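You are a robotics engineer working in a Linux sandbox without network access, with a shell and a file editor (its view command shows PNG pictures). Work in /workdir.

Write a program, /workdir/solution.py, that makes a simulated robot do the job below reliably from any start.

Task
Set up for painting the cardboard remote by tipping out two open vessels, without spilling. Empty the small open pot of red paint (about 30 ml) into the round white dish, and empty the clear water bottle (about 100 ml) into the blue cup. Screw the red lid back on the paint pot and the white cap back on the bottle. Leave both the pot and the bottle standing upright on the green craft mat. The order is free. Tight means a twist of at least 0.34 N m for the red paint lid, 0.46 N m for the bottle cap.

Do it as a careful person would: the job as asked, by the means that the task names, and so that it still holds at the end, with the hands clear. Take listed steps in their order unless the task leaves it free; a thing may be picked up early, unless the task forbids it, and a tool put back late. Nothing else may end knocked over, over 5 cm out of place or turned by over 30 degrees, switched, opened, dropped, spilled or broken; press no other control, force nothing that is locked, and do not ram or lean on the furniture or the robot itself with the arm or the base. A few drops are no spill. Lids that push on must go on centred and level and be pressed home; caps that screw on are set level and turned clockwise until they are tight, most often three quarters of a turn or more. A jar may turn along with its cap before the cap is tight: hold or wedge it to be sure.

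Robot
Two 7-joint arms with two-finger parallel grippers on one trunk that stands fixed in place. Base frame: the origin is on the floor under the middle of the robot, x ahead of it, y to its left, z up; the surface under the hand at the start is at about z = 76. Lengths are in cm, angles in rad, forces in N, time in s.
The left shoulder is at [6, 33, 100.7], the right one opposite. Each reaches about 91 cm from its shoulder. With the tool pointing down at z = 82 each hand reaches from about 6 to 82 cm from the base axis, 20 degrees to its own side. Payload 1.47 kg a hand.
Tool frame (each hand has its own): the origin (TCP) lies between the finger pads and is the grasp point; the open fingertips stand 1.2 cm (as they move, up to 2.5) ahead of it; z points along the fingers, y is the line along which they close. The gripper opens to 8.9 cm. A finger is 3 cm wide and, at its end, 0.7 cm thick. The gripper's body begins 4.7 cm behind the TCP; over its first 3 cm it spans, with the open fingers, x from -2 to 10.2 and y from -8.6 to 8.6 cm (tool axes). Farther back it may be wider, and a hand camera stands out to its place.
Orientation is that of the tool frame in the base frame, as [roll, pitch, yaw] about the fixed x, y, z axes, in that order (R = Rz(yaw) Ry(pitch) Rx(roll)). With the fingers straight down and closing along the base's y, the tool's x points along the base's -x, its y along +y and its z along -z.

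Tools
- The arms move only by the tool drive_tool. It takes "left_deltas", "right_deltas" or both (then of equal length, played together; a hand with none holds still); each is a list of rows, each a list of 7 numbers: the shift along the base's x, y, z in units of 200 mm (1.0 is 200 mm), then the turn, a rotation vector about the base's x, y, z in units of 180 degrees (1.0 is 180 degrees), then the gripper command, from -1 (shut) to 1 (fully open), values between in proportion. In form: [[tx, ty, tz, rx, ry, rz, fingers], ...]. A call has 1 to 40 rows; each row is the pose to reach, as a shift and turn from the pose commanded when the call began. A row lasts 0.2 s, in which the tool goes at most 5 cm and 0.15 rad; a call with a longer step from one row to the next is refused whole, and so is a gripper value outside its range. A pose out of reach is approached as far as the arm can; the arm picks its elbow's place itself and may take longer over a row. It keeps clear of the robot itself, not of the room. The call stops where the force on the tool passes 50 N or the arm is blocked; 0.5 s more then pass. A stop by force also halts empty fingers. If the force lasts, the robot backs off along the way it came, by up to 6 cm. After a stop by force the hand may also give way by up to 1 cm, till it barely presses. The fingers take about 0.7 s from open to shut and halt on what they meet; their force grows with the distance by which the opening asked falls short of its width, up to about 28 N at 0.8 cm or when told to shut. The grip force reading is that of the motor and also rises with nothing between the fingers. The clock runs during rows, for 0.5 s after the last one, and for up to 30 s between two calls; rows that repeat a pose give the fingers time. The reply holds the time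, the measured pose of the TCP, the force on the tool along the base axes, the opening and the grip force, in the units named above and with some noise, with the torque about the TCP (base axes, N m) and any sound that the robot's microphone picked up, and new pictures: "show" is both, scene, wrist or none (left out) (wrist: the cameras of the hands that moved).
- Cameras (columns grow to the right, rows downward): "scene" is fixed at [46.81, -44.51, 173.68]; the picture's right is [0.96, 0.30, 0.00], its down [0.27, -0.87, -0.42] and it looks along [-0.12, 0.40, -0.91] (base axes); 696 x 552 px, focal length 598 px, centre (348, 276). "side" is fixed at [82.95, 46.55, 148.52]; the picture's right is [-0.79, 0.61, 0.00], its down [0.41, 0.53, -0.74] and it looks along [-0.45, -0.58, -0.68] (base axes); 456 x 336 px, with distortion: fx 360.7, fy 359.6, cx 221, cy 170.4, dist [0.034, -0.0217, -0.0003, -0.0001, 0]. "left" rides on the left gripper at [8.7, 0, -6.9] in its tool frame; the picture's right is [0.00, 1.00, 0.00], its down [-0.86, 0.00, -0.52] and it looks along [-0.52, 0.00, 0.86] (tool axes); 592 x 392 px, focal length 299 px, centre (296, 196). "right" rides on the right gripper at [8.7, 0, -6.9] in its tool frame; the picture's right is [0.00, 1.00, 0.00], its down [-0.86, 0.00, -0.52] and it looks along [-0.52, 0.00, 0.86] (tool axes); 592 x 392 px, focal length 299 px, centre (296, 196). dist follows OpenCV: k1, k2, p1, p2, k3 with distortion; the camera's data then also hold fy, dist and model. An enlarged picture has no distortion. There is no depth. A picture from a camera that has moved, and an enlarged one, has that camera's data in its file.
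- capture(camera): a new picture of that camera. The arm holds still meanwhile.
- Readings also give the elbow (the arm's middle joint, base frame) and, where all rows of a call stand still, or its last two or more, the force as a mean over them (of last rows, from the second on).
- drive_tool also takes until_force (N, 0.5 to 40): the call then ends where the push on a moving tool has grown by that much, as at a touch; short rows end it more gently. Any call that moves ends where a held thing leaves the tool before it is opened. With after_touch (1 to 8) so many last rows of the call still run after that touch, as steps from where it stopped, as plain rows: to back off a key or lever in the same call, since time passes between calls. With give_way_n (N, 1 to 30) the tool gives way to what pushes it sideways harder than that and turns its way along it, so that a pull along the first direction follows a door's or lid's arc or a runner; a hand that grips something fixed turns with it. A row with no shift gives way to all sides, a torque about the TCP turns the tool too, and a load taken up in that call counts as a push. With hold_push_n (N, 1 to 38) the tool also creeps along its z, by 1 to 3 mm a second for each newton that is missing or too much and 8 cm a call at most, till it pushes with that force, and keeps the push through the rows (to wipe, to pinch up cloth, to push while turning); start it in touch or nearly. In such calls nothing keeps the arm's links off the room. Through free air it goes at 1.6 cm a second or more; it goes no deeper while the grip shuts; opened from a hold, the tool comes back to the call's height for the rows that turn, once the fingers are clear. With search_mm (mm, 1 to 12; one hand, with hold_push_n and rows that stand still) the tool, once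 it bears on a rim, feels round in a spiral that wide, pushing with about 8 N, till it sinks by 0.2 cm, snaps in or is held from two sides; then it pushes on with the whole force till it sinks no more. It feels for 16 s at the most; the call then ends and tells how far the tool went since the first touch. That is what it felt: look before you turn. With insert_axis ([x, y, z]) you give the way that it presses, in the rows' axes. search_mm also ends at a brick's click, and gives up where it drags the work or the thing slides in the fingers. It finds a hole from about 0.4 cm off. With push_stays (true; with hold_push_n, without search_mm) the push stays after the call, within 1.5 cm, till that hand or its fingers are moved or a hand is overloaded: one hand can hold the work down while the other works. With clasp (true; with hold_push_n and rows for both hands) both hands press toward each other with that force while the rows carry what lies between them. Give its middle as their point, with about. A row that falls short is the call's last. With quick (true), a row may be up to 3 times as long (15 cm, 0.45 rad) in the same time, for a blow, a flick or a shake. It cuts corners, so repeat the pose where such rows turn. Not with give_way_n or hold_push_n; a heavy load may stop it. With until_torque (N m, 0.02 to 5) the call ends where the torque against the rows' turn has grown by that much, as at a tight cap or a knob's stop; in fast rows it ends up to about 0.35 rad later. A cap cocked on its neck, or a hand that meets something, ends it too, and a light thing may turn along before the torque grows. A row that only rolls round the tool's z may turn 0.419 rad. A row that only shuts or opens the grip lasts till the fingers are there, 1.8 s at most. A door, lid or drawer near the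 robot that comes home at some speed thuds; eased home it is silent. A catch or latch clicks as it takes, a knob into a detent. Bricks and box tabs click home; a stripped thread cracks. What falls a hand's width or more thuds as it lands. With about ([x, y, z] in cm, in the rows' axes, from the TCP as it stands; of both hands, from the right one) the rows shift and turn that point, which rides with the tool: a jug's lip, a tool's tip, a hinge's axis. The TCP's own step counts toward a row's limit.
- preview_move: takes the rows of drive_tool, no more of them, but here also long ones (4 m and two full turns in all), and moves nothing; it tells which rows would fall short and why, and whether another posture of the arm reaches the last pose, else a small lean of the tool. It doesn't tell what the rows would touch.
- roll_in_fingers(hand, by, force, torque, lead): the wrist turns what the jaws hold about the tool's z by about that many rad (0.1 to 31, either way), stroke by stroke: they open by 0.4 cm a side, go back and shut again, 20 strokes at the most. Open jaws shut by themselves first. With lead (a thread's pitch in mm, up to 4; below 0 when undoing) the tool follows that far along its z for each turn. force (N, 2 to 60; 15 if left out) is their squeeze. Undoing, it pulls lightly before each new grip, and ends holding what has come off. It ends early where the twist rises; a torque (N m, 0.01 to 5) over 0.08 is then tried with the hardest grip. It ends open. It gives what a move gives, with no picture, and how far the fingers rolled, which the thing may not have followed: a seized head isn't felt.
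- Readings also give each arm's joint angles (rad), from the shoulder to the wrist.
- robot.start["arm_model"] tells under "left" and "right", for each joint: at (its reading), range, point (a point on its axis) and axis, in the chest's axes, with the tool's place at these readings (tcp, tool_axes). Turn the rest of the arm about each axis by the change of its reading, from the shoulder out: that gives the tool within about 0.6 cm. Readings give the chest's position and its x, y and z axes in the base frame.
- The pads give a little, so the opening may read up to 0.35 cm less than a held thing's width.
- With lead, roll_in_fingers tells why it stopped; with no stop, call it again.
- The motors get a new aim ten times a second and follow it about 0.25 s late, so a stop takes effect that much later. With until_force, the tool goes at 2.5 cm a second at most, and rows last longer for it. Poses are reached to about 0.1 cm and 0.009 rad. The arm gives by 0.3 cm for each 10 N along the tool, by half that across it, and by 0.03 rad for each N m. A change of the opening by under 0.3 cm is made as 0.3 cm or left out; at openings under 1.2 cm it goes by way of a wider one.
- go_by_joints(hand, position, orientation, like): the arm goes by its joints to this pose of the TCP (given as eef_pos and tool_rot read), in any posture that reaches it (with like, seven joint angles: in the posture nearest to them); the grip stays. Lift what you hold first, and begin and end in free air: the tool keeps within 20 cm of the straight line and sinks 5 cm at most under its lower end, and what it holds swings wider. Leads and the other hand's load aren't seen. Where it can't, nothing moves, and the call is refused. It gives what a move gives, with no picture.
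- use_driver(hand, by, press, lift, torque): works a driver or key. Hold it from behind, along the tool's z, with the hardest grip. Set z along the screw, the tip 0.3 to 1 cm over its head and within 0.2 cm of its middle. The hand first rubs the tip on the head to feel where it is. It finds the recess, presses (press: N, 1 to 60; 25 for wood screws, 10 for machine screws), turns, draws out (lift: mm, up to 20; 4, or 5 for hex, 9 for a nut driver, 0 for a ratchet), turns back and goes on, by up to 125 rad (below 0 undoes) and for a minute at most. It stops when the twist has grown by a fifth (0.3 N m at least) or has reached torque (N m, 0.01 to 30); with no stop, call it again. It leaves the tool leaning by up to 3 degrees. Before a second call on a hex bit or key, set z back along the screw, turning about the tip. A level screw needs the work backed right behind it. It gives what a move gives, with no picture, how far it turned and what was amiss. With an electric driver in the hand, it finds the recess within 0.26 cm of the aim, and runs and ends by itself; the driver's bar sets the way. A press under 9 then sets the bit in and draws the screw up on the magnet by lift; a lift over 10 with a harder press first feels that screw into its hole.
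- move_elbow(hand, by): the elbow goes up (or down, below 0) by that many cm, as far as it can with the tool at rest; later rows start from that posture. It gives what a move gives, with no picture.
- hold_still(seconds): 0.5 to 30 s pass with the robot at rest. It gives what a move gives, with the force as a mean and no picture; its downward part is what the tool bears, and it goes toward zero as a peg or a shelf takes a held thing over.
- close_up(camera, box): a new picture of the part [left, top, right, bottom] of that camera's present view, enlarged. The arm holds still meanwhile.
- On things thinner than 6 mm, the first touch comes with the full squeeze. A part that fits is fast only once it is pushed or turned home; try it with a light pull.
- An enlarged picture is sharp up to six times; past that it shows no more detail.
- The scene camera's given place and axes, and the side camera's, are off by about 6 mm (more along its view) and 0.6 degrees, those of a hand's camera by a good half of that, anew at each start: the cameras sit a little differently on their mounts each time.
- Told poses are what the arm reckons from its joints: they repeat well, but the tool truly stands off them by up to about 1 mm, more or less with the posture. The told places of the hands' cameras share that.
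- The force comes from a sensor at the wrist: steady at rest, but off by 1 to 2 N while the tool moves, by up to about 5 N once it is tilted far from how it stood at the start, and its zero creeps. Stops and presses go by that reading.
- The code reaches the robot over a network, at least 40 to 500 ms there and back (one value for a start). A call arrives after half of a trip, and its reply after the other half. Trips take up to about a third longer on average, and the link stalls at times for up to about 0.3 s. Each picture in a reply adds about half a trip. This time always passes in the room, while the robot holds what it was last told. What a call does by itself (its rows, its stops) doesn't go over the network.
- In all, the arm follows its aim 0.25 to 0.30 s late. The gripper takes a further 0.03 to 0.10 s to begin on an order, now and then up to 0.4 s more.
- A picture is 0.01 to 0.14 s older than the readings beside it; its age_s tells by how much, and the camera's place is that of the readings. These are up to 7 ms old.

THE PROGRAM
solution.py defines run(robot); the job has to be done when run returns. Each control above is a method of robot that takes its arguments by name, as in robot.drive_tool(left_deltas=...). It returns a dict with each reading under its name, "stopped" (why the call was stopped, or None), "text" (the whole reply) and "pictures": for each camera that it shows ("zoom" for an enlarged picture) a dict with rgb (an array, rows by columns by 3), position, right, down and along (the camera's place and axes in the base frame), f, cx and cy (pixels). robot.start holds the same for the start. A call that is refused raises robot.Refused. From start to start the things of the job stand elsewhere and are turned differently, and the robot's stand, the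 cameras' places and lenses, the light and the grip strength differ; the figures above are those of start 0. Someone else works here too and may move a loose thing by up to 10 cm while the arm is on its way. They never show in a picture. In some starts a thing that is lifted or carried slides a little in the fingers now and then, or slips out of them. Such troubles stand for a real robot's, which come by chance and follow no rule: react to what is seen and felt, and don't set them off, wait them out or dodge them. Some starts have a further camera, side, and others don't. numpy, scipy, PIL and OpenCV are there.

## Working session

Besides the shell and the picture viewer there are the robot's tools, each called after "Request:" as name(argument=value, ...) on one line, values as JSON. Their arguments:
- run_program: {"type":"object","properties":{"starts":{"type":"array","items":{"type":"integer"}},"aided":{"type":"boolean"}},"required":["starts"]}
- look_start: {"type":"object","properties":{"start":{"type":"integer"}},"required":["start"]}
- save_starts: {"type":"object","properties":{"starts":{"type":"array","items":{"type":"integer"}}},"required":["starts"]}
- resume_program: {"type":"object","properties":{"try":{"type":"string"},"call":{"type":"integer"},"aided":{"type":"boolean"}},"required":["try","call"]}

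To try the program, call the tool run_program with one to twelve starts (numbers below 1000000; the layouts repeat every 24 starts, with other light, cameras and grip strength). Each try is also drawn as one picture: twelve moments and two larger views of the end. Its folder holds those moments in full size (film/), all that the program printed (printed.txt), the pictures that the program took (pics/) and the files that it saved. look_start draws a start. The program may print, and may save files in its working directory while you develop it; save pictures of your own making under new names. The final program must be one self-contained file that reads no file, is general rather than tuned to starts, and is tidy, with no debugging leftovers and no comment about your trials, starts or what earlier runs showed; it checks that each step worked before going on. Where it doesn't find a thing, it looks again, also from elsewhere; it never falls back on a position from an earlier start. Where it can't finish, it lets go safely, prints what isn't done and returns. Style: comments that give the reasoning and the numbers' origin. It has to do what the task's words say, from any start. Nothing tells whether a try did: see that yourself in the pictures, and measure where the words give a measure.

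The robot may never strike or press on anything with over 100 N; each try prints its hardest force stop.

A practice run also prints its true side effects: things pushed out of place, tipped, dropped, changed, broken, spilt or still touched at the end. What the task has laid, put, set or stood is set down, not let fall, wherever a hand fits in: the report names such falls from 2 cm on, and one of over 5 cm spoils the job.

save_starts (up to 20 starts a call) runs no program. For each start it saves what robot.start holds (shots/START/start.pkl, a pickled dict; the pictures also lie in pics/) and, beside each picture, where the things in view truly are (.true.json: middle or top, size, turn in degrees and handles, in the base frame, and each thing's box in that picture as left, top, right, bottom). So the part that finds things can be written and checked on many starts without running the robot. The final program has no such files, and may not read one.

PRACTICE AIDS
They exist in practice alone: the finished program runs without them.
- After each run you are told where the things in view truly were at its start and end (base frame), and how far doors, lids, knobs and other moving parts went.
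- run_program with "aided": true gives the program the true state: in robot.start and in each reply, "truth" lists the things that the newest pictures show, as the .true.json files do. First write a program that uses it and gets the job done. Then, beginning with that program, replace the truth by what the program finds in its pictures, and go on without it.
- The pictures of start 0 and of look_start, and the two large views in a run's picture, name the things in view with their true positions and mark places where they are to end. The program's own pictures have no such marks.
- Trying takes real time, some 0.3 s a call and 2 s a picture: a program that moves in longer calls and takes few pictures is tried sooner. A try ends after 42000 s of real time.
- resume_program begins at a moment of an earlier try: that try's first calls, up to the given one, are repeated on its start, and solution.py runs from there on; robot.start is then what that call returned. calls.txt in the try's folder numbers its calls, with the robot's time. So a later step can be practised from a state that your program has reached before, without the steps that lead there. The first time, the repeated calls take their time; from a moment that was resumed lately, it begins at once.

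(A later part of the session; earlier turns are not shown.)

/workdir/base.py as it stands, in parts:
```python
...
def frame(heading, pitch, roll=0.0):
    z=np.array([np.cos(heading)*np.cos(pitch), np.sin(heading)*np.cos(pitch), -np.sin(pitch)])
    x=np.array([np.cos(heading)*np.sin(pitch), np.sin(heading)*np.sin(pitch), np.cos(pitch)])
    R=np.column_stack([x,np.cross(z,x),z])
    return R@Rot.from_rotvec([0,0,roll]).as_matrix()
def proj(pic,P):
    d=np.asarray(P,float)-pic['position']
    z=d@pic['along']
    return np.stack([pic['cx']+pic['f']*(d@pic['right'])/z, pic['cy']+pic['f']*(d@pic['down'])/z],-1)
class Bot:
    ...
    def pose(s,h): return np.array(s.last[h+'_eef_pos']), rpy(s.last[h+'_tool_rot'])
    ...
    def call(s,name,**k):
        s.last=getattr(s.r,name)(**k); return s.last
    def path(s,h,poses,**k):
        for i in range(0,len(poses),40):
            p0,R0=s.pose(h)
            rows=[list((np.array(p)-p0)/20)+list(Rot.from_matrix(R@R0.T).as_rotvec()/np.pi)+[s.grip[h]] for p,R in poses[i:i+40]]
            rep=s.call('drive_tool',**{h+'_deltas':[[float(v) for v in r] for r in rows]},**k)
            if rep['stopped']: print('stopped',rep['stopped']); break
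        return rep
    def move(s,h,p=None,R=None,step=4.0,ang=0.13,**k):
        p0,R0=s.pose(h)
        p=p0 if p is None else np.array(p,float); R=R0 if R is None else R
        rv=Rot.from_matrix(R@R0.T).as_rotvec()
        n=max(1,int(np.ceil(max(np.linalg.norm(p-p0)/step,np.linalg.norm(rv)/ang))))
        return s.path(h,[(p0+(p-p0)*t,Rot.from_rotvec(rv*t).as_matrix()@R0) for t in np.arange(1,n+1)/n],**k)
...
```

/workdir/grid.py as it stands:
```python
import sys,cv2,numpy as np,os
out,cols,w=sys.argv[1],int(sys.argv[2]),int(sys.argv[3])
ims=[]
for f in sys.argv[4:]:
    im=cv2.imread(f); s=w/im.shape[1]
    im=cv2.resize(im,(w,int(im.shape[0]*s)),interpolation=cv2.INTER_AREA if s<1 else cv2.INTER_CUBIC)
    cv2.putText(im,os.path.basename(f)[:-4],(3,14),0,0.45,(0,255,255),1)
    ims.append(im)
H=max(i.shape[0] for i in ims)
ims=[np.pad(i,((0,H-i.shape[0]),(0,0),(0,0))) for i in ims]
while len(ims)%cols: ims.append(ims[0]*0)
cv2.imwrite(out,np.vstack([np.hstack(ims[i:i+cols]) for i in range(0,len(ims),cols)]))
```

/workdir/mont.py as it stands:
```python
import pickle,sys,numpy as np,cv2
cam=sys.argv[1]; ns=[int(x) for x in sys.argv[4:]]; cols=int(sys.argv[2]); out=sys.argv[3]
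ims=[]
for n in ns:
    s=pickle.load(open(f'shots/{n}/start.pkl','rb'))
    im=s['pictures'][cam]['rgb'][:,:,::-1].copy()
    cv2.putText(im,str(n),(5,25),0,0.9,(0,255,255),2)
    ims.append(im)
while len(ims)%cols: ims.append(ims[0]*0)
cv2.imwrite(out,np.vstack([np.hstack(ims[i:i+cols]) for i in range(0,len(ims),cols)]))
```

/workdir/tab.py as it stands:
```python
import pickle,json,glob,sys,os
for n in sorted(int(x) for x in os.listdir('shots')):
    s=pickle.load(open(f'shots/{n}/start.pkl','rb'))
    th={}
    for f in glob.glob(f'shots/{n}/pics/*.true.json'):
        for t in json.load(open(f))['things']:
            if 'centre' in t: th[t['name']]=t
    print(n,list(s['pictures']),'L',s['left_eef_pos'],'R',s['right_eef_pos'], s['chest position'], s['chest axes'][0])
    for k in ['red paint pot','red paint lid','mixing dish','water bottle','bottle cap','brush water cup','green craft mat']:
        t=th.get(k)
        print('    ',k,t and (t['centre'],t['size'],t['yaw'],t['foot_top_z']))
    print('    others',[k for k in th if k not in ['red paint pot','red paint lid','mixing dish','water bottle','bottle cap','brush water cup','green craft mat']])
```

View /workdir/tmp/a.png

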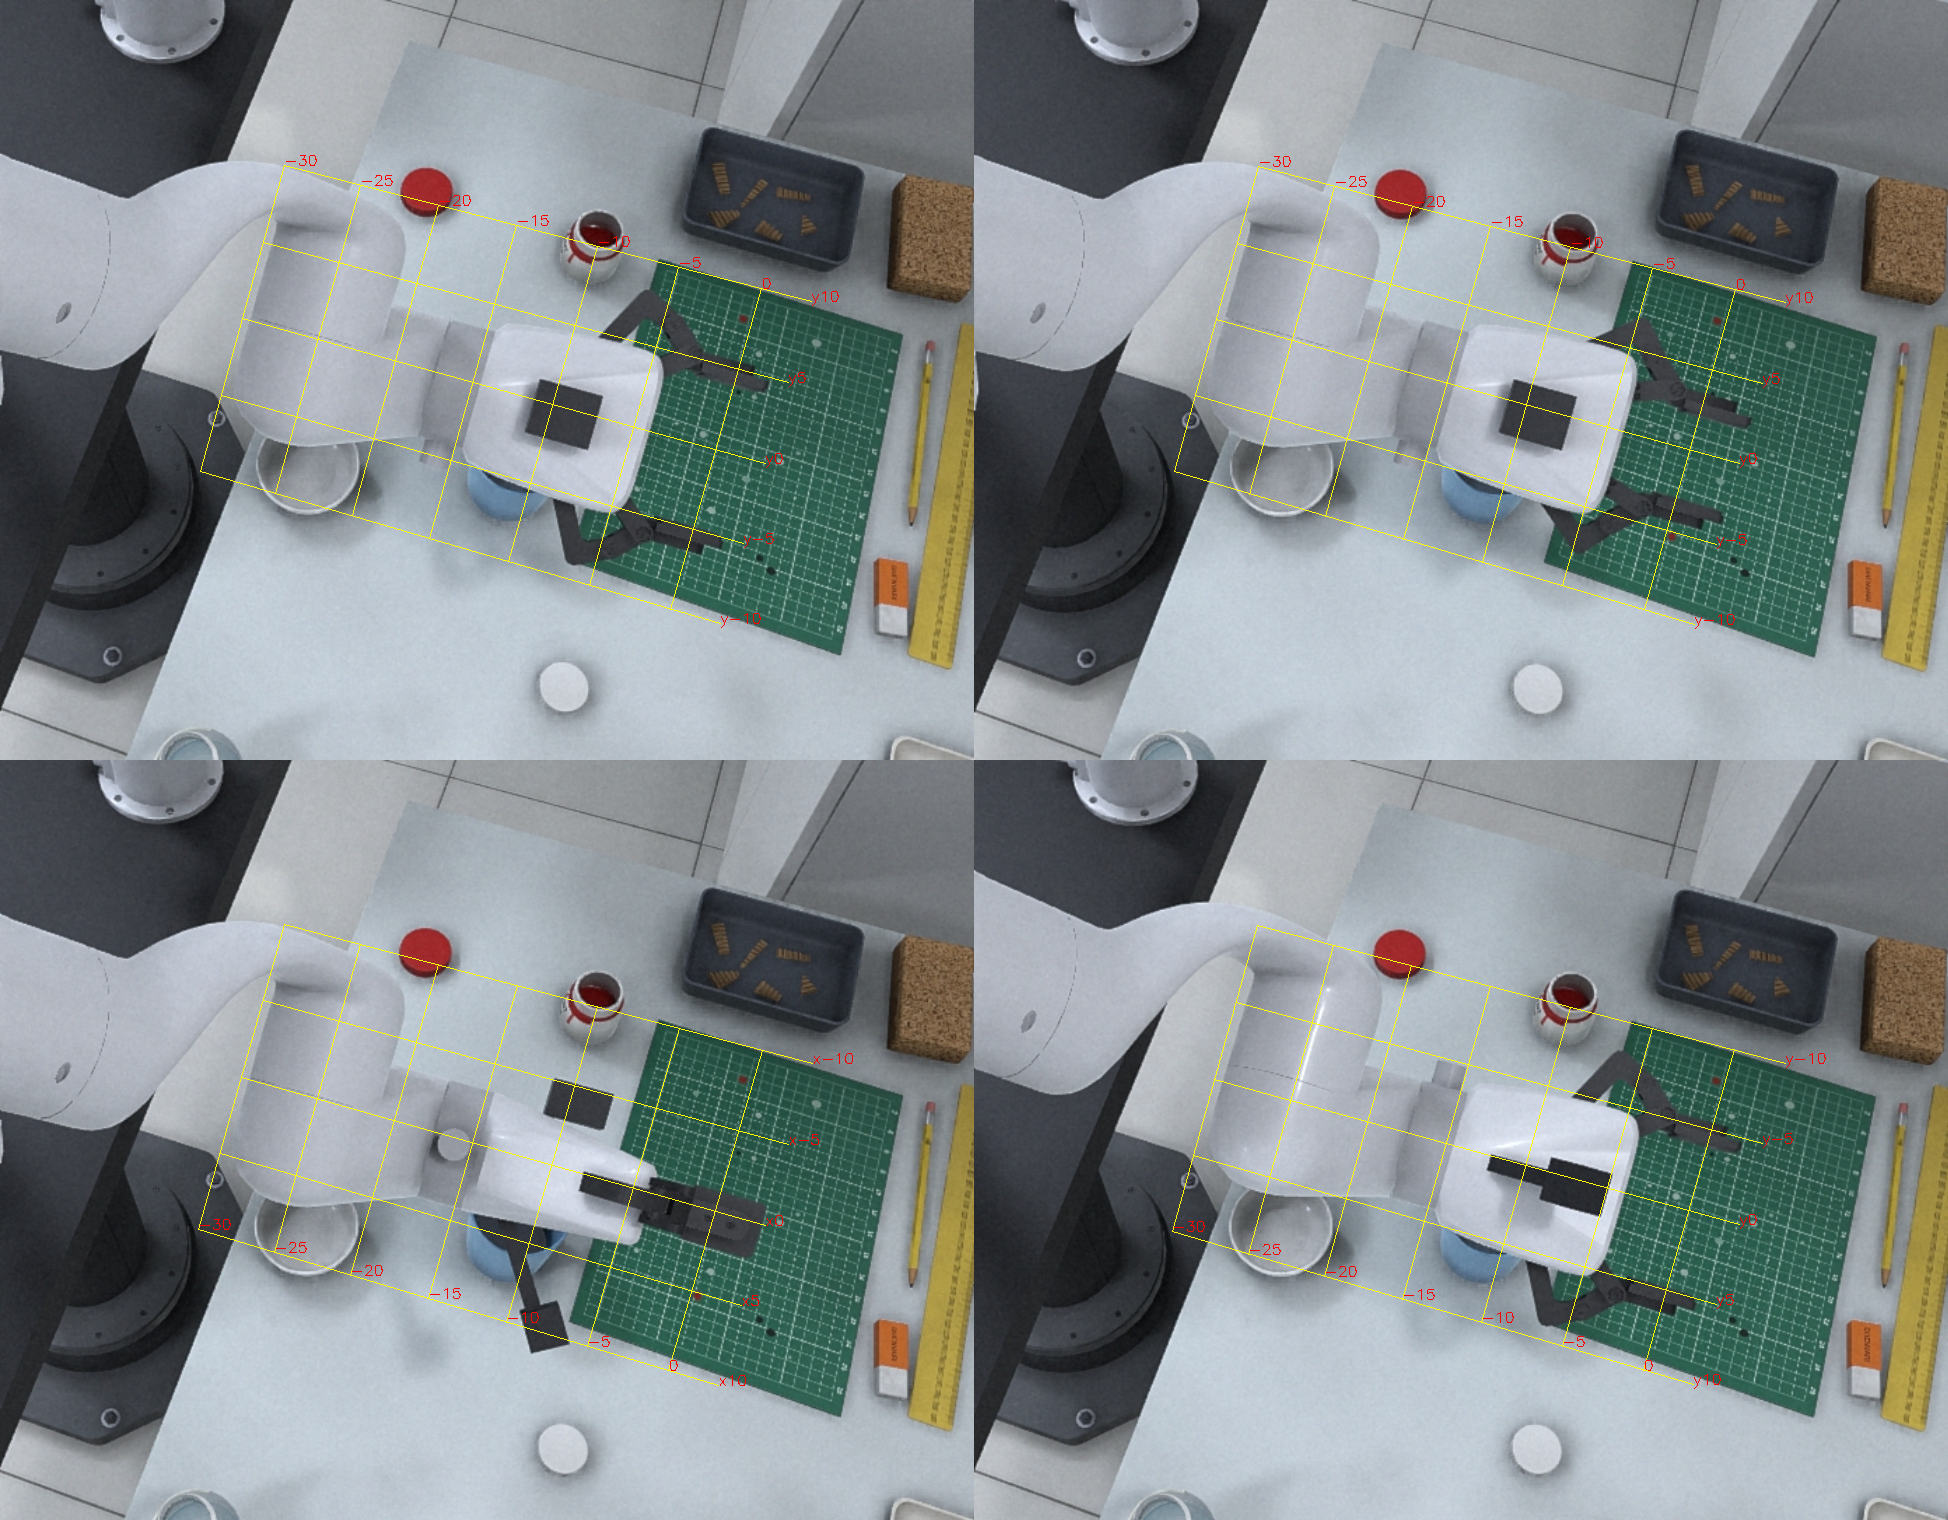

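```bash
cd /workdir; cat > kin.py <<'E'
from base import *
def skew_rot(axis, ang):
    K=np.array([[0,-axis[2],axis[1]],[axis[2],0,-axis[0]],[-axis[1],axis[0],0]])
    return np.eye(3)+np.sin(ang)[:,None,None]*K+(1-np.cos(ang))[:,None,None]*(K@K)
def unit(v): v=np.asarray(v,float); return v/np.linalg.norm(v,axis=-1,keepdims=True)
def hand_balls(gap):
    g=gap/2; tip=1.2+1.3*np.sqrt(max(0,1-gap/8.9))
    B=[]
    for s in (-1,1):
        for x in (-1,1):
            B+=[(x,s*(g+.35),tip-.5,.6),(x,s*(g+.6),tip-2,.7),(x*.6,s*(g+.9),tip-4,1.1)]
        B+=[(0,s*(5.3+.25*gap),-5.8,1.3),(0,s*3.3,-6.9,2.3),(0,s*2.3,-10.5,3.2),(0,s*1.5,-14,4.0)]
        B+=[(-5.6,s*.8,-7.9,1.3),(-5.6,s*.8,-9.8,1.3)]
    B+=[(0,0,-6.9,2.3),(8.7,0,-6.9,2.0),(5.5,0,-9,1.0),(0,0,-17.5,4.0),(0,-4.7,-16.7,1.3),(0,0,-21,4.3),(0,0,-25,4.8)]
    return np.array(B)
class Arm:
    def __init__(s,start,h):
        m=start['arm_model'][h]; C=np.array(start['chest axes']).T; c=np.array(start['chest position'])
        s.at=np.array(m['at']); s.lo,s.hi=np.array(m['range']).T
        s.pt=np.array(m['point'])@C.T+c; s.ax=unit(np.array(m['axis'])@C.T)
        s.tcp=C@m['tcp']+c; s.R=Rot.from_matrix(C@np.array(m['tool_axes']).T).as_matrix()
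        S,U,E,W=s.pt[0],s.pt[2],s.pt[3],s.pt[4]
        back=s.ax[4]*np.sign(s.ax[4]@(E-W)); side=s.ax[5]; es=s.ax[3]
        s.balls=[(1,S+(U-S)*.3,7),(2,S+(U-S)*.65,6),(2,U,6),(2,E,6.5),(3,E+es*6,6),(3,W+back*33+es*3,6),(3,W+back*27,5.2),(4,W+back*21,5),
                 (4,W+back*15+side*2.5,4.3),(4,W+back*10+side*6,3.6),(4,W+back*5+side*7.3,3.6),(4,W+side*6,4.8),(5,W,4.8)]
    def fk(s,q):
        q=np.atleast_2d(q); n=len(q)
        R=np.broadcast_to(np.eye(3),(n,3,3)); t=np.zeros((n,3)); links=[];axes=[];pts=[]
        for i in range(7):
            axes.append(R@s.ax[i]); pts.append(R@s.pt[i]+t)
            R=R@skew_rot(s.ax[i],q[:,i]-s.at[i]); t=pts[-1]-R@s.pt[i]
            links.append((R,t))
        p=R@s.tcp+t; axes=np.stack(axes,1); pts=np.stack(pts,1)
        J=np.concatenate([np.cross(axes,p[:,None]-pts),axes],2).transpose(0,2,1)
        return p,R@s.R,J,links
    def spheres(s,q,gap):
        p,R,_,L=s.fk(q); H=hand_balls(gap)
        c=np.concatenate([np.stack([L[i][0]@x+L[i][1] for i,x,_ in s.balls],1),p[:,None]+H[:,:3]@R.transpose(0,2,1)],1)
        return c,np.concatenate([[r for *_,r in s.balls],H[:,3]])
E
cat > ov.py <<'E'
from kin import *
log=pickle.load(open('runs/004_start0/grip.pkl','rb'))
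st=pickle.load(open('shots/0/start.pkl','rb'))
A={h:Arm(st,h) for h in ('left','right')}
def draw(im,pic,c,r,k=1):
    for ci,ri in zip(c,r):
        d=(ci-pic['position'])@pic['along']
        cv2.circle(im,tuple((proj(pic,ci)*k).astype(int)),int(pic['f']*ri/d*k),(0,0,255),1)
ims=[]
for tag,cam,p,R,q,pic in log:
    pp,RR,_,_=A['right'].fk(q); print(tag,np.round(pp[0]-p,2),np.round(Rot.from_matrix(RR[0]@R.T).as_rotvec(),4))
    if tag in ('roll1',):
        im=pic['rgb'][:,:,::-1].copy(); c,r=A['right'].spheres(q,8.9); draw(im,pic,c[0],r); ims.append(cv2.resize(im,(696,552)))
for n in (0,7,9):
    st=pickle.load(open(f'shots/{n}/start.pkl','rb')); pic=st['pictures']['scene']; im=pic['rgb'][:,:,::-1].copy()
    for h in ('left','right'):
        c,r=Arm(st,h).spheres(st[h+'_joint angles'],8.9); draw(im,pic,c[0],r)
    ims.append(im)
cv2.imwrite('tmp/a.png',np.vstack([np.hstack(ims[:2]),np.hstack(ims[2:])]))
E
python3 ov.py
```

```text
r180 [ 0.01 -0.01  0.02] [0.0025 0.0008 0.0004]
r180 [ 0.01 -0.01  0.02] [0.0025 0.0008 0.0004]
roll0 [-0.02  0.08 -0.02] [-0.0008  0.0009  0.0004]
roll0_52 [0.01 0.07 0.06] [-0.001  -0.0011  0.0001]
roll1 [-0.01  0.06 -0.04] [-0.001   0.0007  0.0019]
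roll2 [ 0.03 -0.06  0.01] [ 0.0011 -0.0008  0.0003]
roll2_52 [ 0.03 -0.03  0.02] [0.0003 0.0006 0.    ]
```

View /workdir/tmp/a.png

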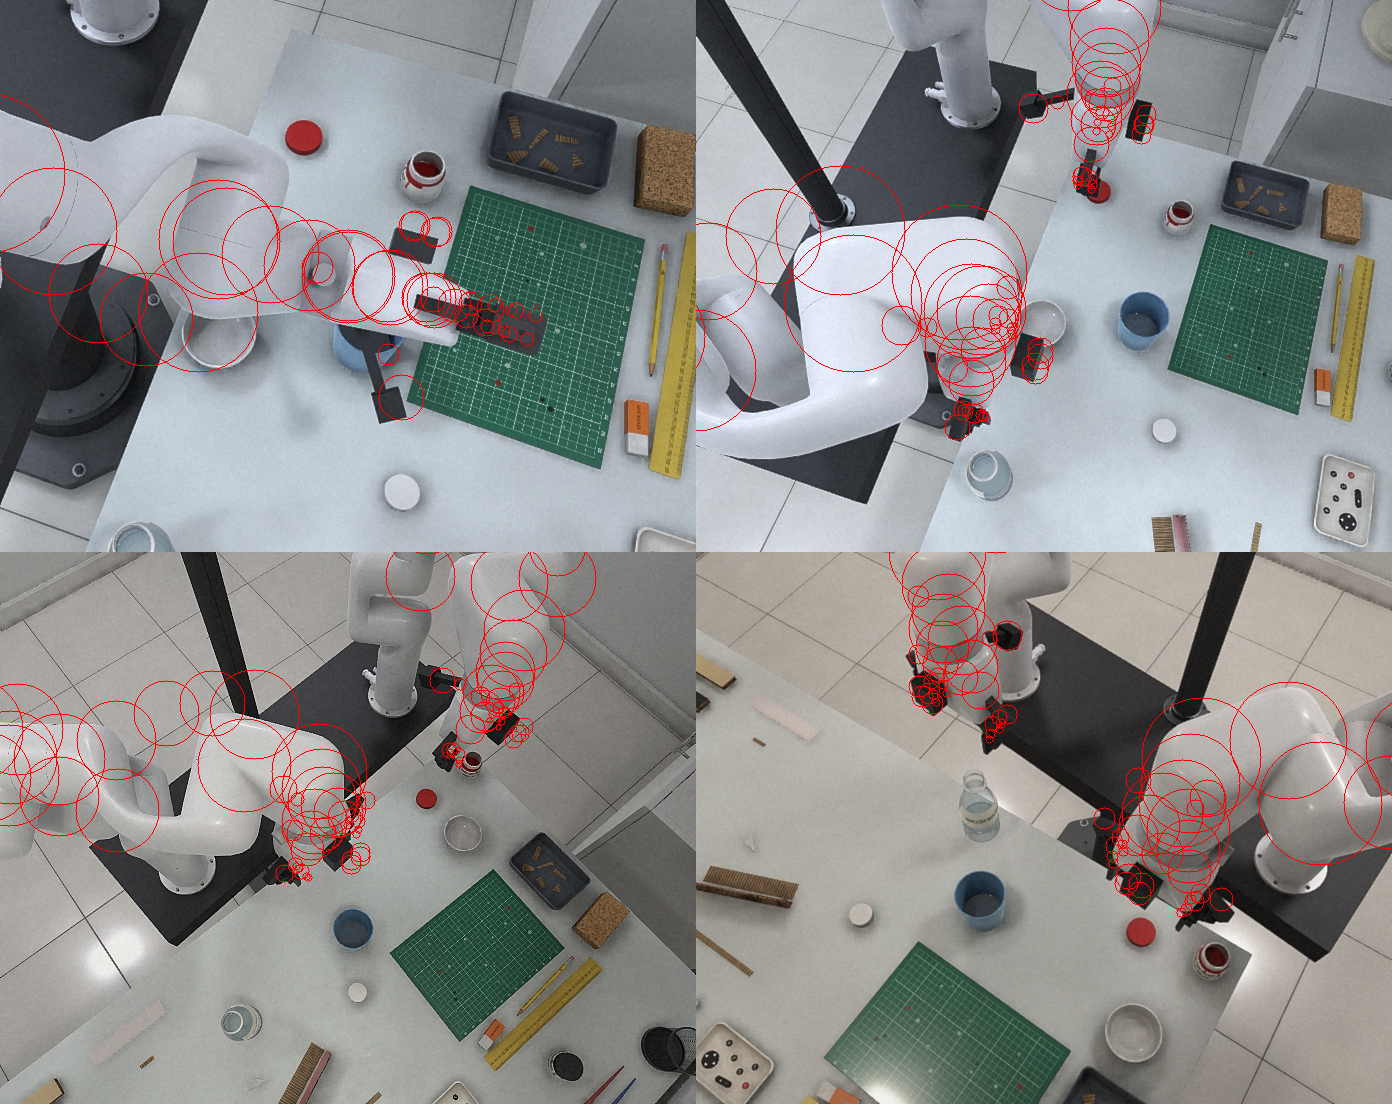

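```bash
cd /workdir; sed -i "s/side=s.ax\[5\]; es=s.ax\[3\]/sg=1 if h=='left' else -1; side=s.ax[5]*sg; es=s.ax[3]*sg/" kin.py; sed -i 's/for n in (0,7,9)/for n in (6,13,20)/' ov.py; python3 ov.py >/dev/null
```

```text
(no output)
```

View /workdir/tmp/a.png

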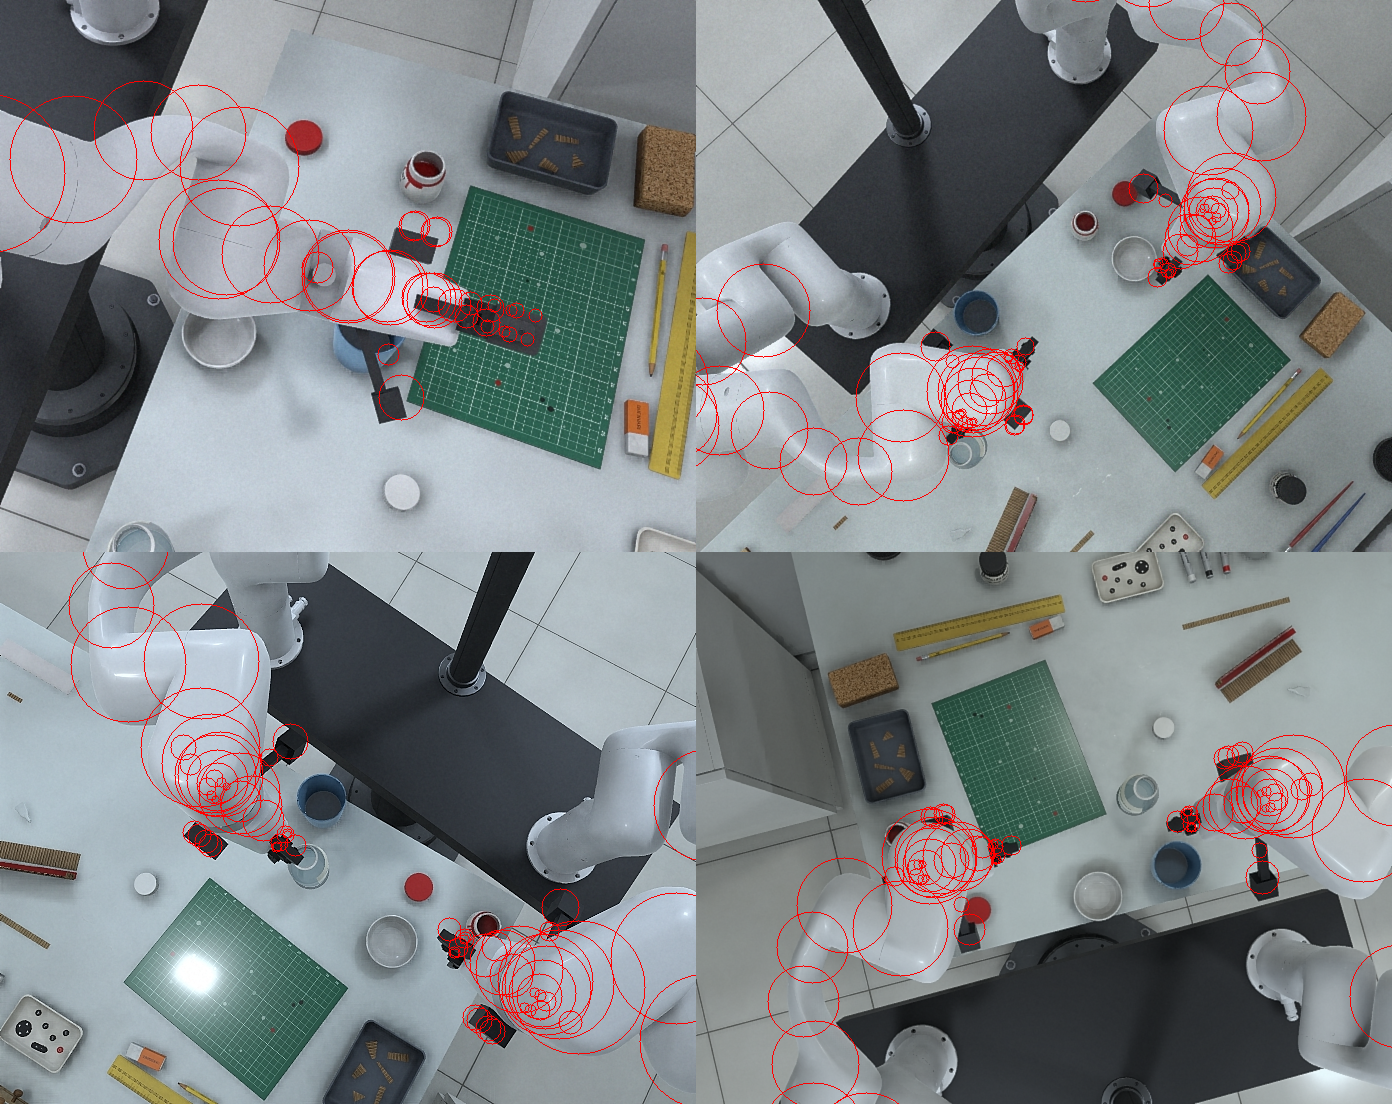

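```bash
cd /workdir; python3 - <<'E'
s=open('kin.py').read()
s=s.replace("(4,W+back*15+side*2.5,4.3),(4,W+back*10+side*6,3.6),(4,W+back*5+side*7.3,3.6),(4,W+side*6,4.8),(5,W,4.8)","(4,W+back*15+side*3,4.5),(4,W+back*10+side*6.5,3.8),(4,W+back*5+side*8,3.8),(4,W+side*7.2,5.0),(4,W+side*3.5,4.8),(5,W,5.2)")
s=s.replace("(0,-4.7,-16.7,1.3),","(0,-4.7,-16.7,1.3),(0,4.7,-16.7,1.3),")
s+='''
    def ik(s,q,p,R,iters=40):
        q=np.array(np.atleast_2d(q),float)
        for _ in range(iters):
            pp,RR,J,_=s.fk(q)
            e=np.concatenate([(p-pp)/20,Rot.from_matrix(R@RR.transpose(0,2,1)).as_rotvec()],1)
            J[:,:3]/=20
            dq=(J.transpose(0,2,1)@np.linalg.solve(J@J.transpose(0,2,1)+1e-3*np.eye(6),e[...,None]))[...,0]
            dq*=np.minimum(1,0.4/(np.abs(dq).max(1,keepdims=True)+1e-9))
            q=np.clip(q+dq,s.lo,s.hi)
        return q,np.linalg.norm(e,axis=1)
'''
open('kin.py','w').write(s)
E
(cat base.py; tail -n +2 kin.py) > solution.py; cat >> solution.py <<'E'
def run(robot):
    b=Bot(robot); log=[]; rng=np.random.default_rng(0)
    A={h:Arm(robot.start,h) for h in ('left','right')}
    b.move('left',[30,50,115])
    h='right'
    def mv(p,R,**k):
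        q0=b.q(h); p0,R0=b.pose(h); t0=b.last['t']
        rep=b.move(h,p,R,**k)
        log.append((q0,p0,R0,np.array(p,float),R,b.q(h),b.pose(h),rep['t']-t0,k))
    for seed,hd,pt in (([1,-.7,-.5,2.1,-.4,1.6,-2.5],np.pi,np.pi/2),([0.3,0.3,0,1.2,0,0.9,0],0,np.pi/2),([1.0,0,-.5,2.3,-2.4,.9,-2.8],0.3,0.1),([0,0,0,2,0,-1,0],0.3,0.1),([-.6,0.2,0,2,-2,1.5,0],1.3,0.1),([-.6,0.2,0,2,1.2,-1.2,0],1.3,0.1)):
        p=np.array([52,-25,110.]); R=frame(hd,pt)
        q,e=A[h].ik(seed,p,R); print('ik',np.round(q,2),e)
        try:
            t0=b.last['t']
            rep=b.call('go_by_joints',hand=h,position=list(p),orientation=list(Rot.from_matrix(R).as_euler('xyz')),like=[float(x) for x in q[0]])
            print('  got',b.q(h),rep['stopped'],rep['t']-t0,rep['text'][:0] if log else rep['text'])
        except robot.Refused as ex: print('refused',ex); continue
        for k in range(8):
            mv(p+rng.uniform(-1,1,3)*[10,15,6],Rot.from_rotvec(rng.normal(0,0.3,3)*(k%2)).as_matrix()@R,step=[4,1.5][k//4],ang=[.13,.05][k//4])
        q0=b.q(h); b.path(h,[b.pose(h)]*10); print('still',np.round(b.q(h)-q0,3))
    pickle.dump(log,open('moves.pkl','wb'))
E
```

```text
(no output)
```

Request:
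run_program(starts=[0])

```text
start 0: the program ran to its end; ended at 166 s after 61 calls; force stops 0; side effects: none; picture: runs/005_start0/film.png
truly, at the start (base frame, cm): red paint pot middle [53.4, 16.5, 78.7], turned -116.0 degrees; mixing dish middle [35.5, -10.9, 77.5], turned -93.0 degrees; green craft mat top [69.7, 2.9, 76.3], turned -92.0 degrees; water bottle middle [35.8, -36.9, 84.4], turned -85.0 degrees; brush water cup middle [51.5, -6.5, 80.3], turned -141.0 degrees; red paint lid middle [37.6, 18.8, 76.6], turned -92.0 degrees; bottle cap middle [59.5, -21.8, 76.8], turned -92.0 degrees; green craft mat middle [69.7, 2.9, 76.1], turned -93.0 degrees; card offcut middle [64.4, 24.5, 76.5], turned 38.0 degrees; card offcut middle [63.5, 28.6, 76.5], turned -67.0 degrees
truly, at the end (base frame, cm): red paint pot middle [53.4, 16.5, 78.7], turned -116.0 degrees; mixing dish middle [35.5, -10.9, 77.5], turned -93.0 degrees; green craft mat top [69.7, 2.9, 76.3], turned -92.0 degrees; water bottle middle [36.5, -37.0, 84.4], turned -84.0 degrees; brush water cup middle [51.5, -6.5, 80.3], turned -141.0 degrees; bottle cap middle [59.5, -21.8, 76.8], turned -92.0 degrees; remote shell middle [67.3, -41.6, 77.7], turned -70.0 degrees; cover panel middle [64.8, -42.0, 76.1], turned -70.0 degrees; green craft mat middle [69.7, 2.9, 76.1], turned -93.0 degrees; eraser middle [82.9, -6.9, 76.6], turned -84.0 degrees; number key middle [86.2, -20.2, 76.5], turned -62.0 degrees; number key middle [85.7, -25.9, 76.5], turned -99.0 degrees; long side strip middle [76.1, -40.7, 76.1], turned -91.0 degrees; number key middle [86.9, -23.7, 76.5], turned -116.0 degrees; number key middle [87.8, -21.7, 76.5], turned 122.0 degrees;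 open glue tube middle [59.4, -47.3, 76.3], turned 157.0 degrees
truly, parts that move: glue timer dial turns from 0 (shut) to 355 (open) degrees: 0 at the start, 0 to 0 on the way, 0 at the end
ik [[ 1.22 -0.07 -1.01  1.7  -0.06  1.48 -2.92]] [1.67657287e-15]
  got [ 1.143 -0.058 -0.939  1.696 -0.047  1.48  -2.93 ] None 1.8000000000000003 t: 5.7
left_eef_pos: [29.99, 49.96, 115.03]
left_tool_rot: [3.142, -0.002, 3.142]
left_contact_force: [0.1, -0.2, -0.2]
left_torque: [0.03, 0.01, 0.0]
left_finger_gap: 8.89
left_grasp_force: 0.0
left_joint angles: [1.012, -1.112, -0.656, 1.946, -0.681, 2.093, -2.841]
left_elbow: [-4.18, 55.41, 117.4]
right_eef_pos: [52.02, -24.99, 110.06]
right_tool_rot: [3.142, 0.0, 3.14]
right_contact_force: [0.1, -0.1, -0.2]
right_torque: [0.0, 0.01, 0.0]
right_finger_gap: 8.89
right_grasp_force: 0.2
right_joint angles: [1.143, -0.058, -0.939, 1.696, -0.047, 1.48, -2.93]
right_elbow: [10.41, -33.51, 130.1]
chest position: [-0.0, -0.0, 100.7]
chest axes: [[1.0, 0.0001, 0.0], [-0.0001, 1.0, 0.0], [0.0, 0.0, 1.0]]
still [ 0.     0.002 -0.002 -0.002  0.     0.    -0.001]
ik [[ 0.26 -0.03 -0.08  1.7  -0.    1.48  0.17]] [7.46909422e-16]
  got [ 0.394 -0.035 -0.216  1.698 -0.009  1.477  0.178] None 4.5000000000000036 
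still [ 0.    -0.002  0.     0.001  0.    -0.002  0.   ]
ik [[ 0.55 -0.61 -0.4   2.59 -3.05  0.35 -3.05]] [0.41129164]
  got [ 1.752 -1.234 -1.073  2.793  0.609 -1.131 -1.44 ] None 4.100000000000001 
still [ 0.     0.     0.002  0.002 -0.001  0.002  0.002]
ik [[ 0.02 -0.25 -0.06  2.85 -0.41 -0.96  0.2 ]] [3.58688243e-15]
  got [ 1.543 -0.922 -1.072  2.84   0.44  -0.974 -1.052] None 2.8999999999999915 
still [ 0.003  0.    -0.002  0.     0.001 -0.002 -0.003]
ik [[ 0.78  1.83 -1.85  2.32 -2.47  2.71 -0.82]] [2.20012345e-15]
  got [ 1.353 -1.114 -1.326  2.335  0.506  0.73  -1.679] None 3.0999999999999943 
still [ 0.     0.     0.     0.     0.     0.002 -0.002]
ik [[-0.43  0.45  0.06  1.86 -1.73 -1.56  0.83]] [1.33469241e-15]
  got [-0.421  0.454  0.052  1.857 -1.73  -1.564  0.829] None 3.6999999999999886 
still [0.    0.    0.    0.    0.002 0.    0.   ]
```

```bash
cd /workdir; cat > an.py <<'E'
from kin import *
np.set_printoptions(precision=2,suppress=True,linewidth=200)
log=pickle.load(open('runs/005_start0/moves.pkl','rb'))
st=pickle.load(open('shots/0/start.pkl','rb')); A=Arm(st,'right')
for q0,p0,R0,p,R,q1,(p1,R1),dt,k in log:
    rv=Rot.from_matrix(R@R0.T).as_rotvec(); q=q0
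    for t in np.arange(1,31)/30:
        q,e=A.ik(q,p0+(p-p0)*t,Rot.from_rotvec(rv*t).as_matrix()@R0,3)
    n=np.ceil(max(np.linalg.norm(p-p0)/k['step'],np.linalg.norm(rv)/k['ang']))
    c,r=A.spheres(q1,8.9)
    print(q1,'diff',q1-q[0],'err %.1f'%np.linalg.norm(p1-p),'dt %.1f/%.1f'%(dt,n*.2+.5),'low %.0f'%(c[0,:,2]-r).min())
E
python3 an.py
```

```text
[ 1.79 -0.18 -1.67  1.78 -0.18  1.34 -2.98] diff [ 0.78 -0.23 -0.66 -0.   -0.22  0.01  0.08] err 0.1 dt 1.9/1.1 low 102
[ 2.46 -0.26 -1.78  1.59 -0.66  1.6  -2.46] diff [ 0.77 -0.47 -0.46 -0.04 -0.44  0.18  0.3 ] err 0.2 dt 1.5/1.3 low 102
[ 2.14 -0.52 -1.81  1.26 -0.51  1.72 -2.94] diff [-0.01 -0.    0.02  0.01 -0.   -0.    0.  ] err 0.3 dt 1.8/1.7 low 101
[ 1.34 -0.93 -1.06  2.24 -0.5   1.13 -2.73] diff [ 0.11 -0.14 -0.03 -0.01 -0.17  0.06  0.13] err 0.2 dt 1.7/1.5 low 99
[ 2.07 -0.4  -1.6   1.36 -0.41  1.75 -2.75] diff [ 0.01  0.   -0.01 -0.    0.    0.    0.  ] err 0.1 dt 3.5/2.5 low 102
[ 2.   -0.59 -1.59  1.61 -0.41  1.53 -2.83] diff [ 0.01 -0.02  0.01 -0.01 -0.02  0.01  0.01] err 0.2 dt 2.8/1.9 low 101
[ 2.46 -0.4  -1.7   1.34 -0.4   1.73 -2.46] diff [-0.   -0.01  0.01 -0.   -0.    0.    0.  ] err 0.0 dt 3.3/3.1 low 102
[ 2.6  -1.01 -1.38  1.02 -1.07  2.44 -3.06] diff [ 0.02 -0.16  0.25 -0.03 -0.2   0.13 -0.01] err 0.1 dt 3.8/3.5 low 98
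[ 0.5  -0.18 -0.05  1.75 -0.01  1.57  0.46] diff [-0.01 -0.    0.01 -0.   -0.    0.    0.  ] err 0.1 dt 1.5/1.3 low 102
[ 0.34 -0.49 -0.41  2.23  0.01  1.    0.15] diff [ 0.01 -0.   -0.01 -0.   -0.    0.01  0.  ] err 0.1 dt 1.8/1.7 low 101
[ 0.4  -0.14 -0.4   1.94 -0.05  1.32  0.02] diff [-0.01 -0.    0.    0.    0.   -0.01 -0.01] err 0.1 dt 1.5/1.3 low 102
[ 0.72  0.21  0.06  1.51 -0.52  1.85  0.54] diff [-0.02  0.01  0.03 -0.01 -0.    0.01  0.01] err 0.1 dt 2.7/1.7 low 102
[ 0.5   0.07 -0.05  1.57  0.    1.49  0.45] diff [-0.    0.    0.01  0.   -0.   -0.    0.  ] err 0.2 dt 4.2/3.3 low 102
[ 0.07  0.29 -0.27  1.32  0.67  1.65  0.03] diff [-0.01 -0.01  0.01  0.01 -0.01 -0.01  0.  ] err 0.0 dt 3.3/3.1 low 102
[ 0.4  -0.02 -0.07  1.61  0.    1.55  0.33] diff [-0.01 -0.    0.01  0.    0.   -0.   -0.  ] err 0.0 dt 3.3/3.1 low 102
[ 0.34  0.15 -0.09  1.76  0.49  0.99  0.26] diff [-0.01  0.    0.01 -0.01 -0.    0.01  0.01] err 0.1 dt 2.9/2.7 low 101
[ 2.12 -0.7  -0.92  2.66  0.93 -1.36 -1.06] diff [-0.14  0.13  0.07  0.02  0.03  0.12  0.1 ] err 0.1 dt 1.9/1.5 low 100
[ 2.93 -0.46 -1.94  2.04  1.3  -1.24 -1.37] diff [ 0.01  0.01 -0.02  0.    0.01  0.01  0.01] err 0.1 dt 1.7/1.5 low 102
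[ 1.83 -0.91 -0.79  2.93  0.86 -1.33 -1.08] diff [-0.01  0.    0.01  0.    0.    0.01  0.  ] err 0.1 dt 1.8/1.5 low 99
[ 1.94 -0.98 -0.97  1.89  1.86 -0.96 -2.62] diff [-0.01  0.01 -0.01 -0.    0.01  0.02 -0.01] err 0.1 dt 1.6/1.5 low 99
[ 1.51 -1.18 -0.74  2.77  0.95 -0.96 -1.5 ] diff [-0.04  0.03  0.01  0.    0.01  0.03  0.03] err 0.1 dt 2.9/2.7 low 97
[ 1.75 -1.22 -1.34  2.6   0.46 -1.07 -1.4 ] diff [ 0.    0.   -0.01  0.   -0.02 -0.    0.01] err 0.0 dt 2.9/2.7 low 96
[ 1.94 -1.18 -1.32  2.62  0.42 -1.12 -1.38] diff [ 0.    0.    0.   -0.01  0.01 -0.   -0.  ] err 0.1 dt 2.0/1.9 low 97
[ 1.83 -0.57 -1.24  1.9   1.92 -0.73 -2.88] diff [-0.02  0.02 -0.   -0.    0.03  0.02 -0.01] err 0.1 dt 4.1/3.9 low 101
[ 2.35 -0.67 -1.56  2.74  0.45 -1.42 -0.78] diff [ 0.    0.01 -0.01 -0.   -0.    0.    0.01] err 0.1 dt 2.3/1.3 low 92
[ 1.72 -1.02 -1.02  3.1   0.72 -1.56 -1.12] diff [ 0.07 -0.09 -0.04 -0.01  0.01 -0.06 -0.1 ] err 0.1 dt 2.0/1.5 low 93
[ 1.49 -1.13 -1.12  2.46  0.68 -0.59 -1.57] diff [-0.    0.01 -0.01 -0.   -0.02  0.    0.03] err 0.2 dt 1.8/1.7 low 97
[ 1.8  -1.09 -1.04  2.62  0.61 -0.52 -1.59] diff [ 0.   -0.    0.   -0.    0.   -0.   -0.01] err 0.0 dt 2.1/1.9 low 98
[ 1.91 -1.24 -1.3   2.58  0.45 -1.06 -1.47] diff [ 0.   -0.01  0.   -0.    0.01  0.   -0.01] err 0.1 dt 3.1/2.9 low 97
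[ 2.68 -0.86 -1.64  2.15  0.67 -1.65 -0.98] diff [ 0.    0.12 -0.08  0.02  0.06  0.01  0.11] err 0.1 dt 2.8/2.5 low 98
[ 1.55 -0.99 -1.48  2.68 -0.   -0.79 -0.98] diff [-0.02  0.11 -0.05  0.01 -0.13  0.    0.19] err 0.1 dt 3.5/3.1 low 93
[ 0.04 -0.54  0.51  2.55  1.05  0.08 -0.78] diff [ 0.01  0.   -0.01  0.   -0.01 -0.01  0.01] err 0.1 dt 4.1/3.7 low 101
[ 1.28 -1.1  -1.36  2.01  0.41  1.11 -1.54] diff [ 0.    0.    0.   -0.   -0.    0.    0.01] err 0.0 dt 1.5/1.3 low 98
[ 1.65 -0.9  -1.45  2.15  0.52  0.49 -1.48] diff [ 0.   -0.02 -0.   -0.   -0.01 -0.   -0.  ] err 0.0 dt 1.8/1.5 low 99
[ 1.44 -1.07 -1.23  2.26  0.51  0.67 -1.55] diff [-0.01  0.    0.01  0.01 -0.   -0.01  0.01] err 0.1 dt 1.3/1.1 low 98
[ 1.04 -1.   -0.96  2.75  0.78  0.46 -1.06] diff [ 0.01 -0.01 -0.01 -0.    0.01 -0.01 -0.01] err 0.1 dt 2.7/1.7 low 98
[ 1.76 -1.01 -1.38  2.05  0.56  0.6  -1.61] diff [-0.    0.02 -0.   -0.    0.02  0.01 -0.01] err 0.0 dt 4.4/3.5 low 98
[ 1.58 -0.79 -1.38  2.15  0.53  0.6  -1.41] diff [ 0.01 -0.01 -0.01  0.   -0.    0.   -0.  ] err 0.1 dt 2.1/1.9 low 100
[ 1.49 -1.1  -1.41  2.18  0.48  0.76 -1.67] diff [-0.   -0.    0.01  0.01 -0.   -0.01  0.  ] err 0.0 dt 2.2/1.9 low 98
[ 1.38 -0.99 -0.76  2.89  0.65 -0.52 -1.67] diff [-0.   -0.    0.01 -0.    0.02  0.01 -0.02] err 0.1 dt 3.7/3.5 low 99
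[-0.38  0.61  0.06  1.44 -1.72 -1.57  1.09] diff [ 0.  0. -0. -0. -0. -0.  0.] err 0.1 dt 1.0/0.9 low 101
[-0.23  0.09  0.05  2.16 -1.89 -1.32  1.68] diff [ 0.   -0.01 -0.01  0.    0.    0.   -0.  ] err 0.1 dt 1.9/1.7 low 102
[-0.41  0.41 -0.01  1.74 -1.74 -1.64  0.97] diff [ 0.    0.   -0.   -0.01 -0.   -0.    0.01] err 0.1 dt 1.9/1.7 low 102
[-0.27  0.67 -0.18  0.99 -2.02 -1.65  2.07] diff [ 0.   -0.   -0.    0.01 -0.    0.   -0.  ] err 0.1 dt 1.8/1.7 low 101
[-0.78  0.69  0.3   1.52 -1.96 -1.63  0.96] diff [-0.11  0.02  0.16 -0.   -0.07  0.03  0.03] err 0.1 dt 3.9/3.7 low 101
[-1.26  0.85  1.24  2.71 -1.15 -1.34  0.38] diff [-0.38  0.39  0.37  0.05 -0.14  0.32 -0.23] err 0.1 dt 4.5/4.3 low 88
[-0.58  0.81  0.79  1.45 -2.   -1.    1.1 ] diff [ 0.01 -0.01 -0.01  0.    0.01 -0.01 -0.01] err 0.1 dt 4.5/4.3 low 100
[-0.86  0.26  1.04  2.58 -0.26 -1.06 -0.27] diff [-0.02  0.01  0.02 -0.   -0.    0.   -0.02] err 0.1 dt 4.3/4.1 low 95
```

```bash
cd /workdir
cat > ortho.py <<'E'
from base import *
import json,glob
def truth(n):
    th={}
    for f in glob.glob(f'shots/{n}/pics/*.true.json'):
        for t in json.load(open(f))['things']:
            if 'centre' in t: th[t['name']]=t
    return th
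if __name__=='__main__':
  ims=[]
  for n in range(24):
    st=pickle.load(open(f'shots/{n}/start.pkl','rb')); T=truth(n); L=T['red paint lid']
    L0=truth(0)['red paint lid']; a=np.radians(L['yaw']-L0['yaw'])
    X,Y=np.meshgrid(np.arange(-20,125,1/6),np.arange(70,-110,-1/6))
    d=np.stack([X-L0['centre'][0],Y-L0['centre'][1]],-1)@np.array([[np.cos(a),np.sin(a)],[-np.sin(a),np.cos(a)]])+L['centre'][:2]
    P=np.dstack([d,np.full(X.shape,76.)])
    for c in ('scene','side','right','left'):
        pic=st['pictures'][c]; uv=proj(pic,P).astype(np.float32); ok=((P-pic['position'])@pic['along']>0)&(uv[...,0]>0)&(uv[...,1]>0)&(uv[...,0]<pic['rgb'].shape[1]-1)&(uv[...,1]<pic['rgb'].shape[0]-1)
        if c in('scene','side'):
            im=cv2.remap(pic['rgb'],uv[...,0],uv[...,1],1).astype(np.float16); im[~ok]=np.nan; ims.append(im)
  med=np.nan_to_num(np.nanmedian(np.array(ims),0)).astype(np.uint8)[:,:,::-1].copy()
  for x in range(-20,125,20): cv2.line(med,((x+20)*6,0),((x+20)*6,2000),(0,255,255),1); cv2.putText(med,str(x),((x+20)*6,15),0,.5,(0,0,255))
  for y in range(60,-110,-20): cv2.line(med,(0,(70-y)*6),(2000,(70-y)*6),(0,255,255),1); cv2.putText(med,str(y),(0,(70-y)*6),0,.5,(0,0,255))
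  cv2.imwrite('tmp/a.png',med)
E
python3 ortho.py 2>/dev/null; python3 mont.py side 4 tmp/b.png 1 2 3 4 5 6 7 8
```

```text
(no output)
```

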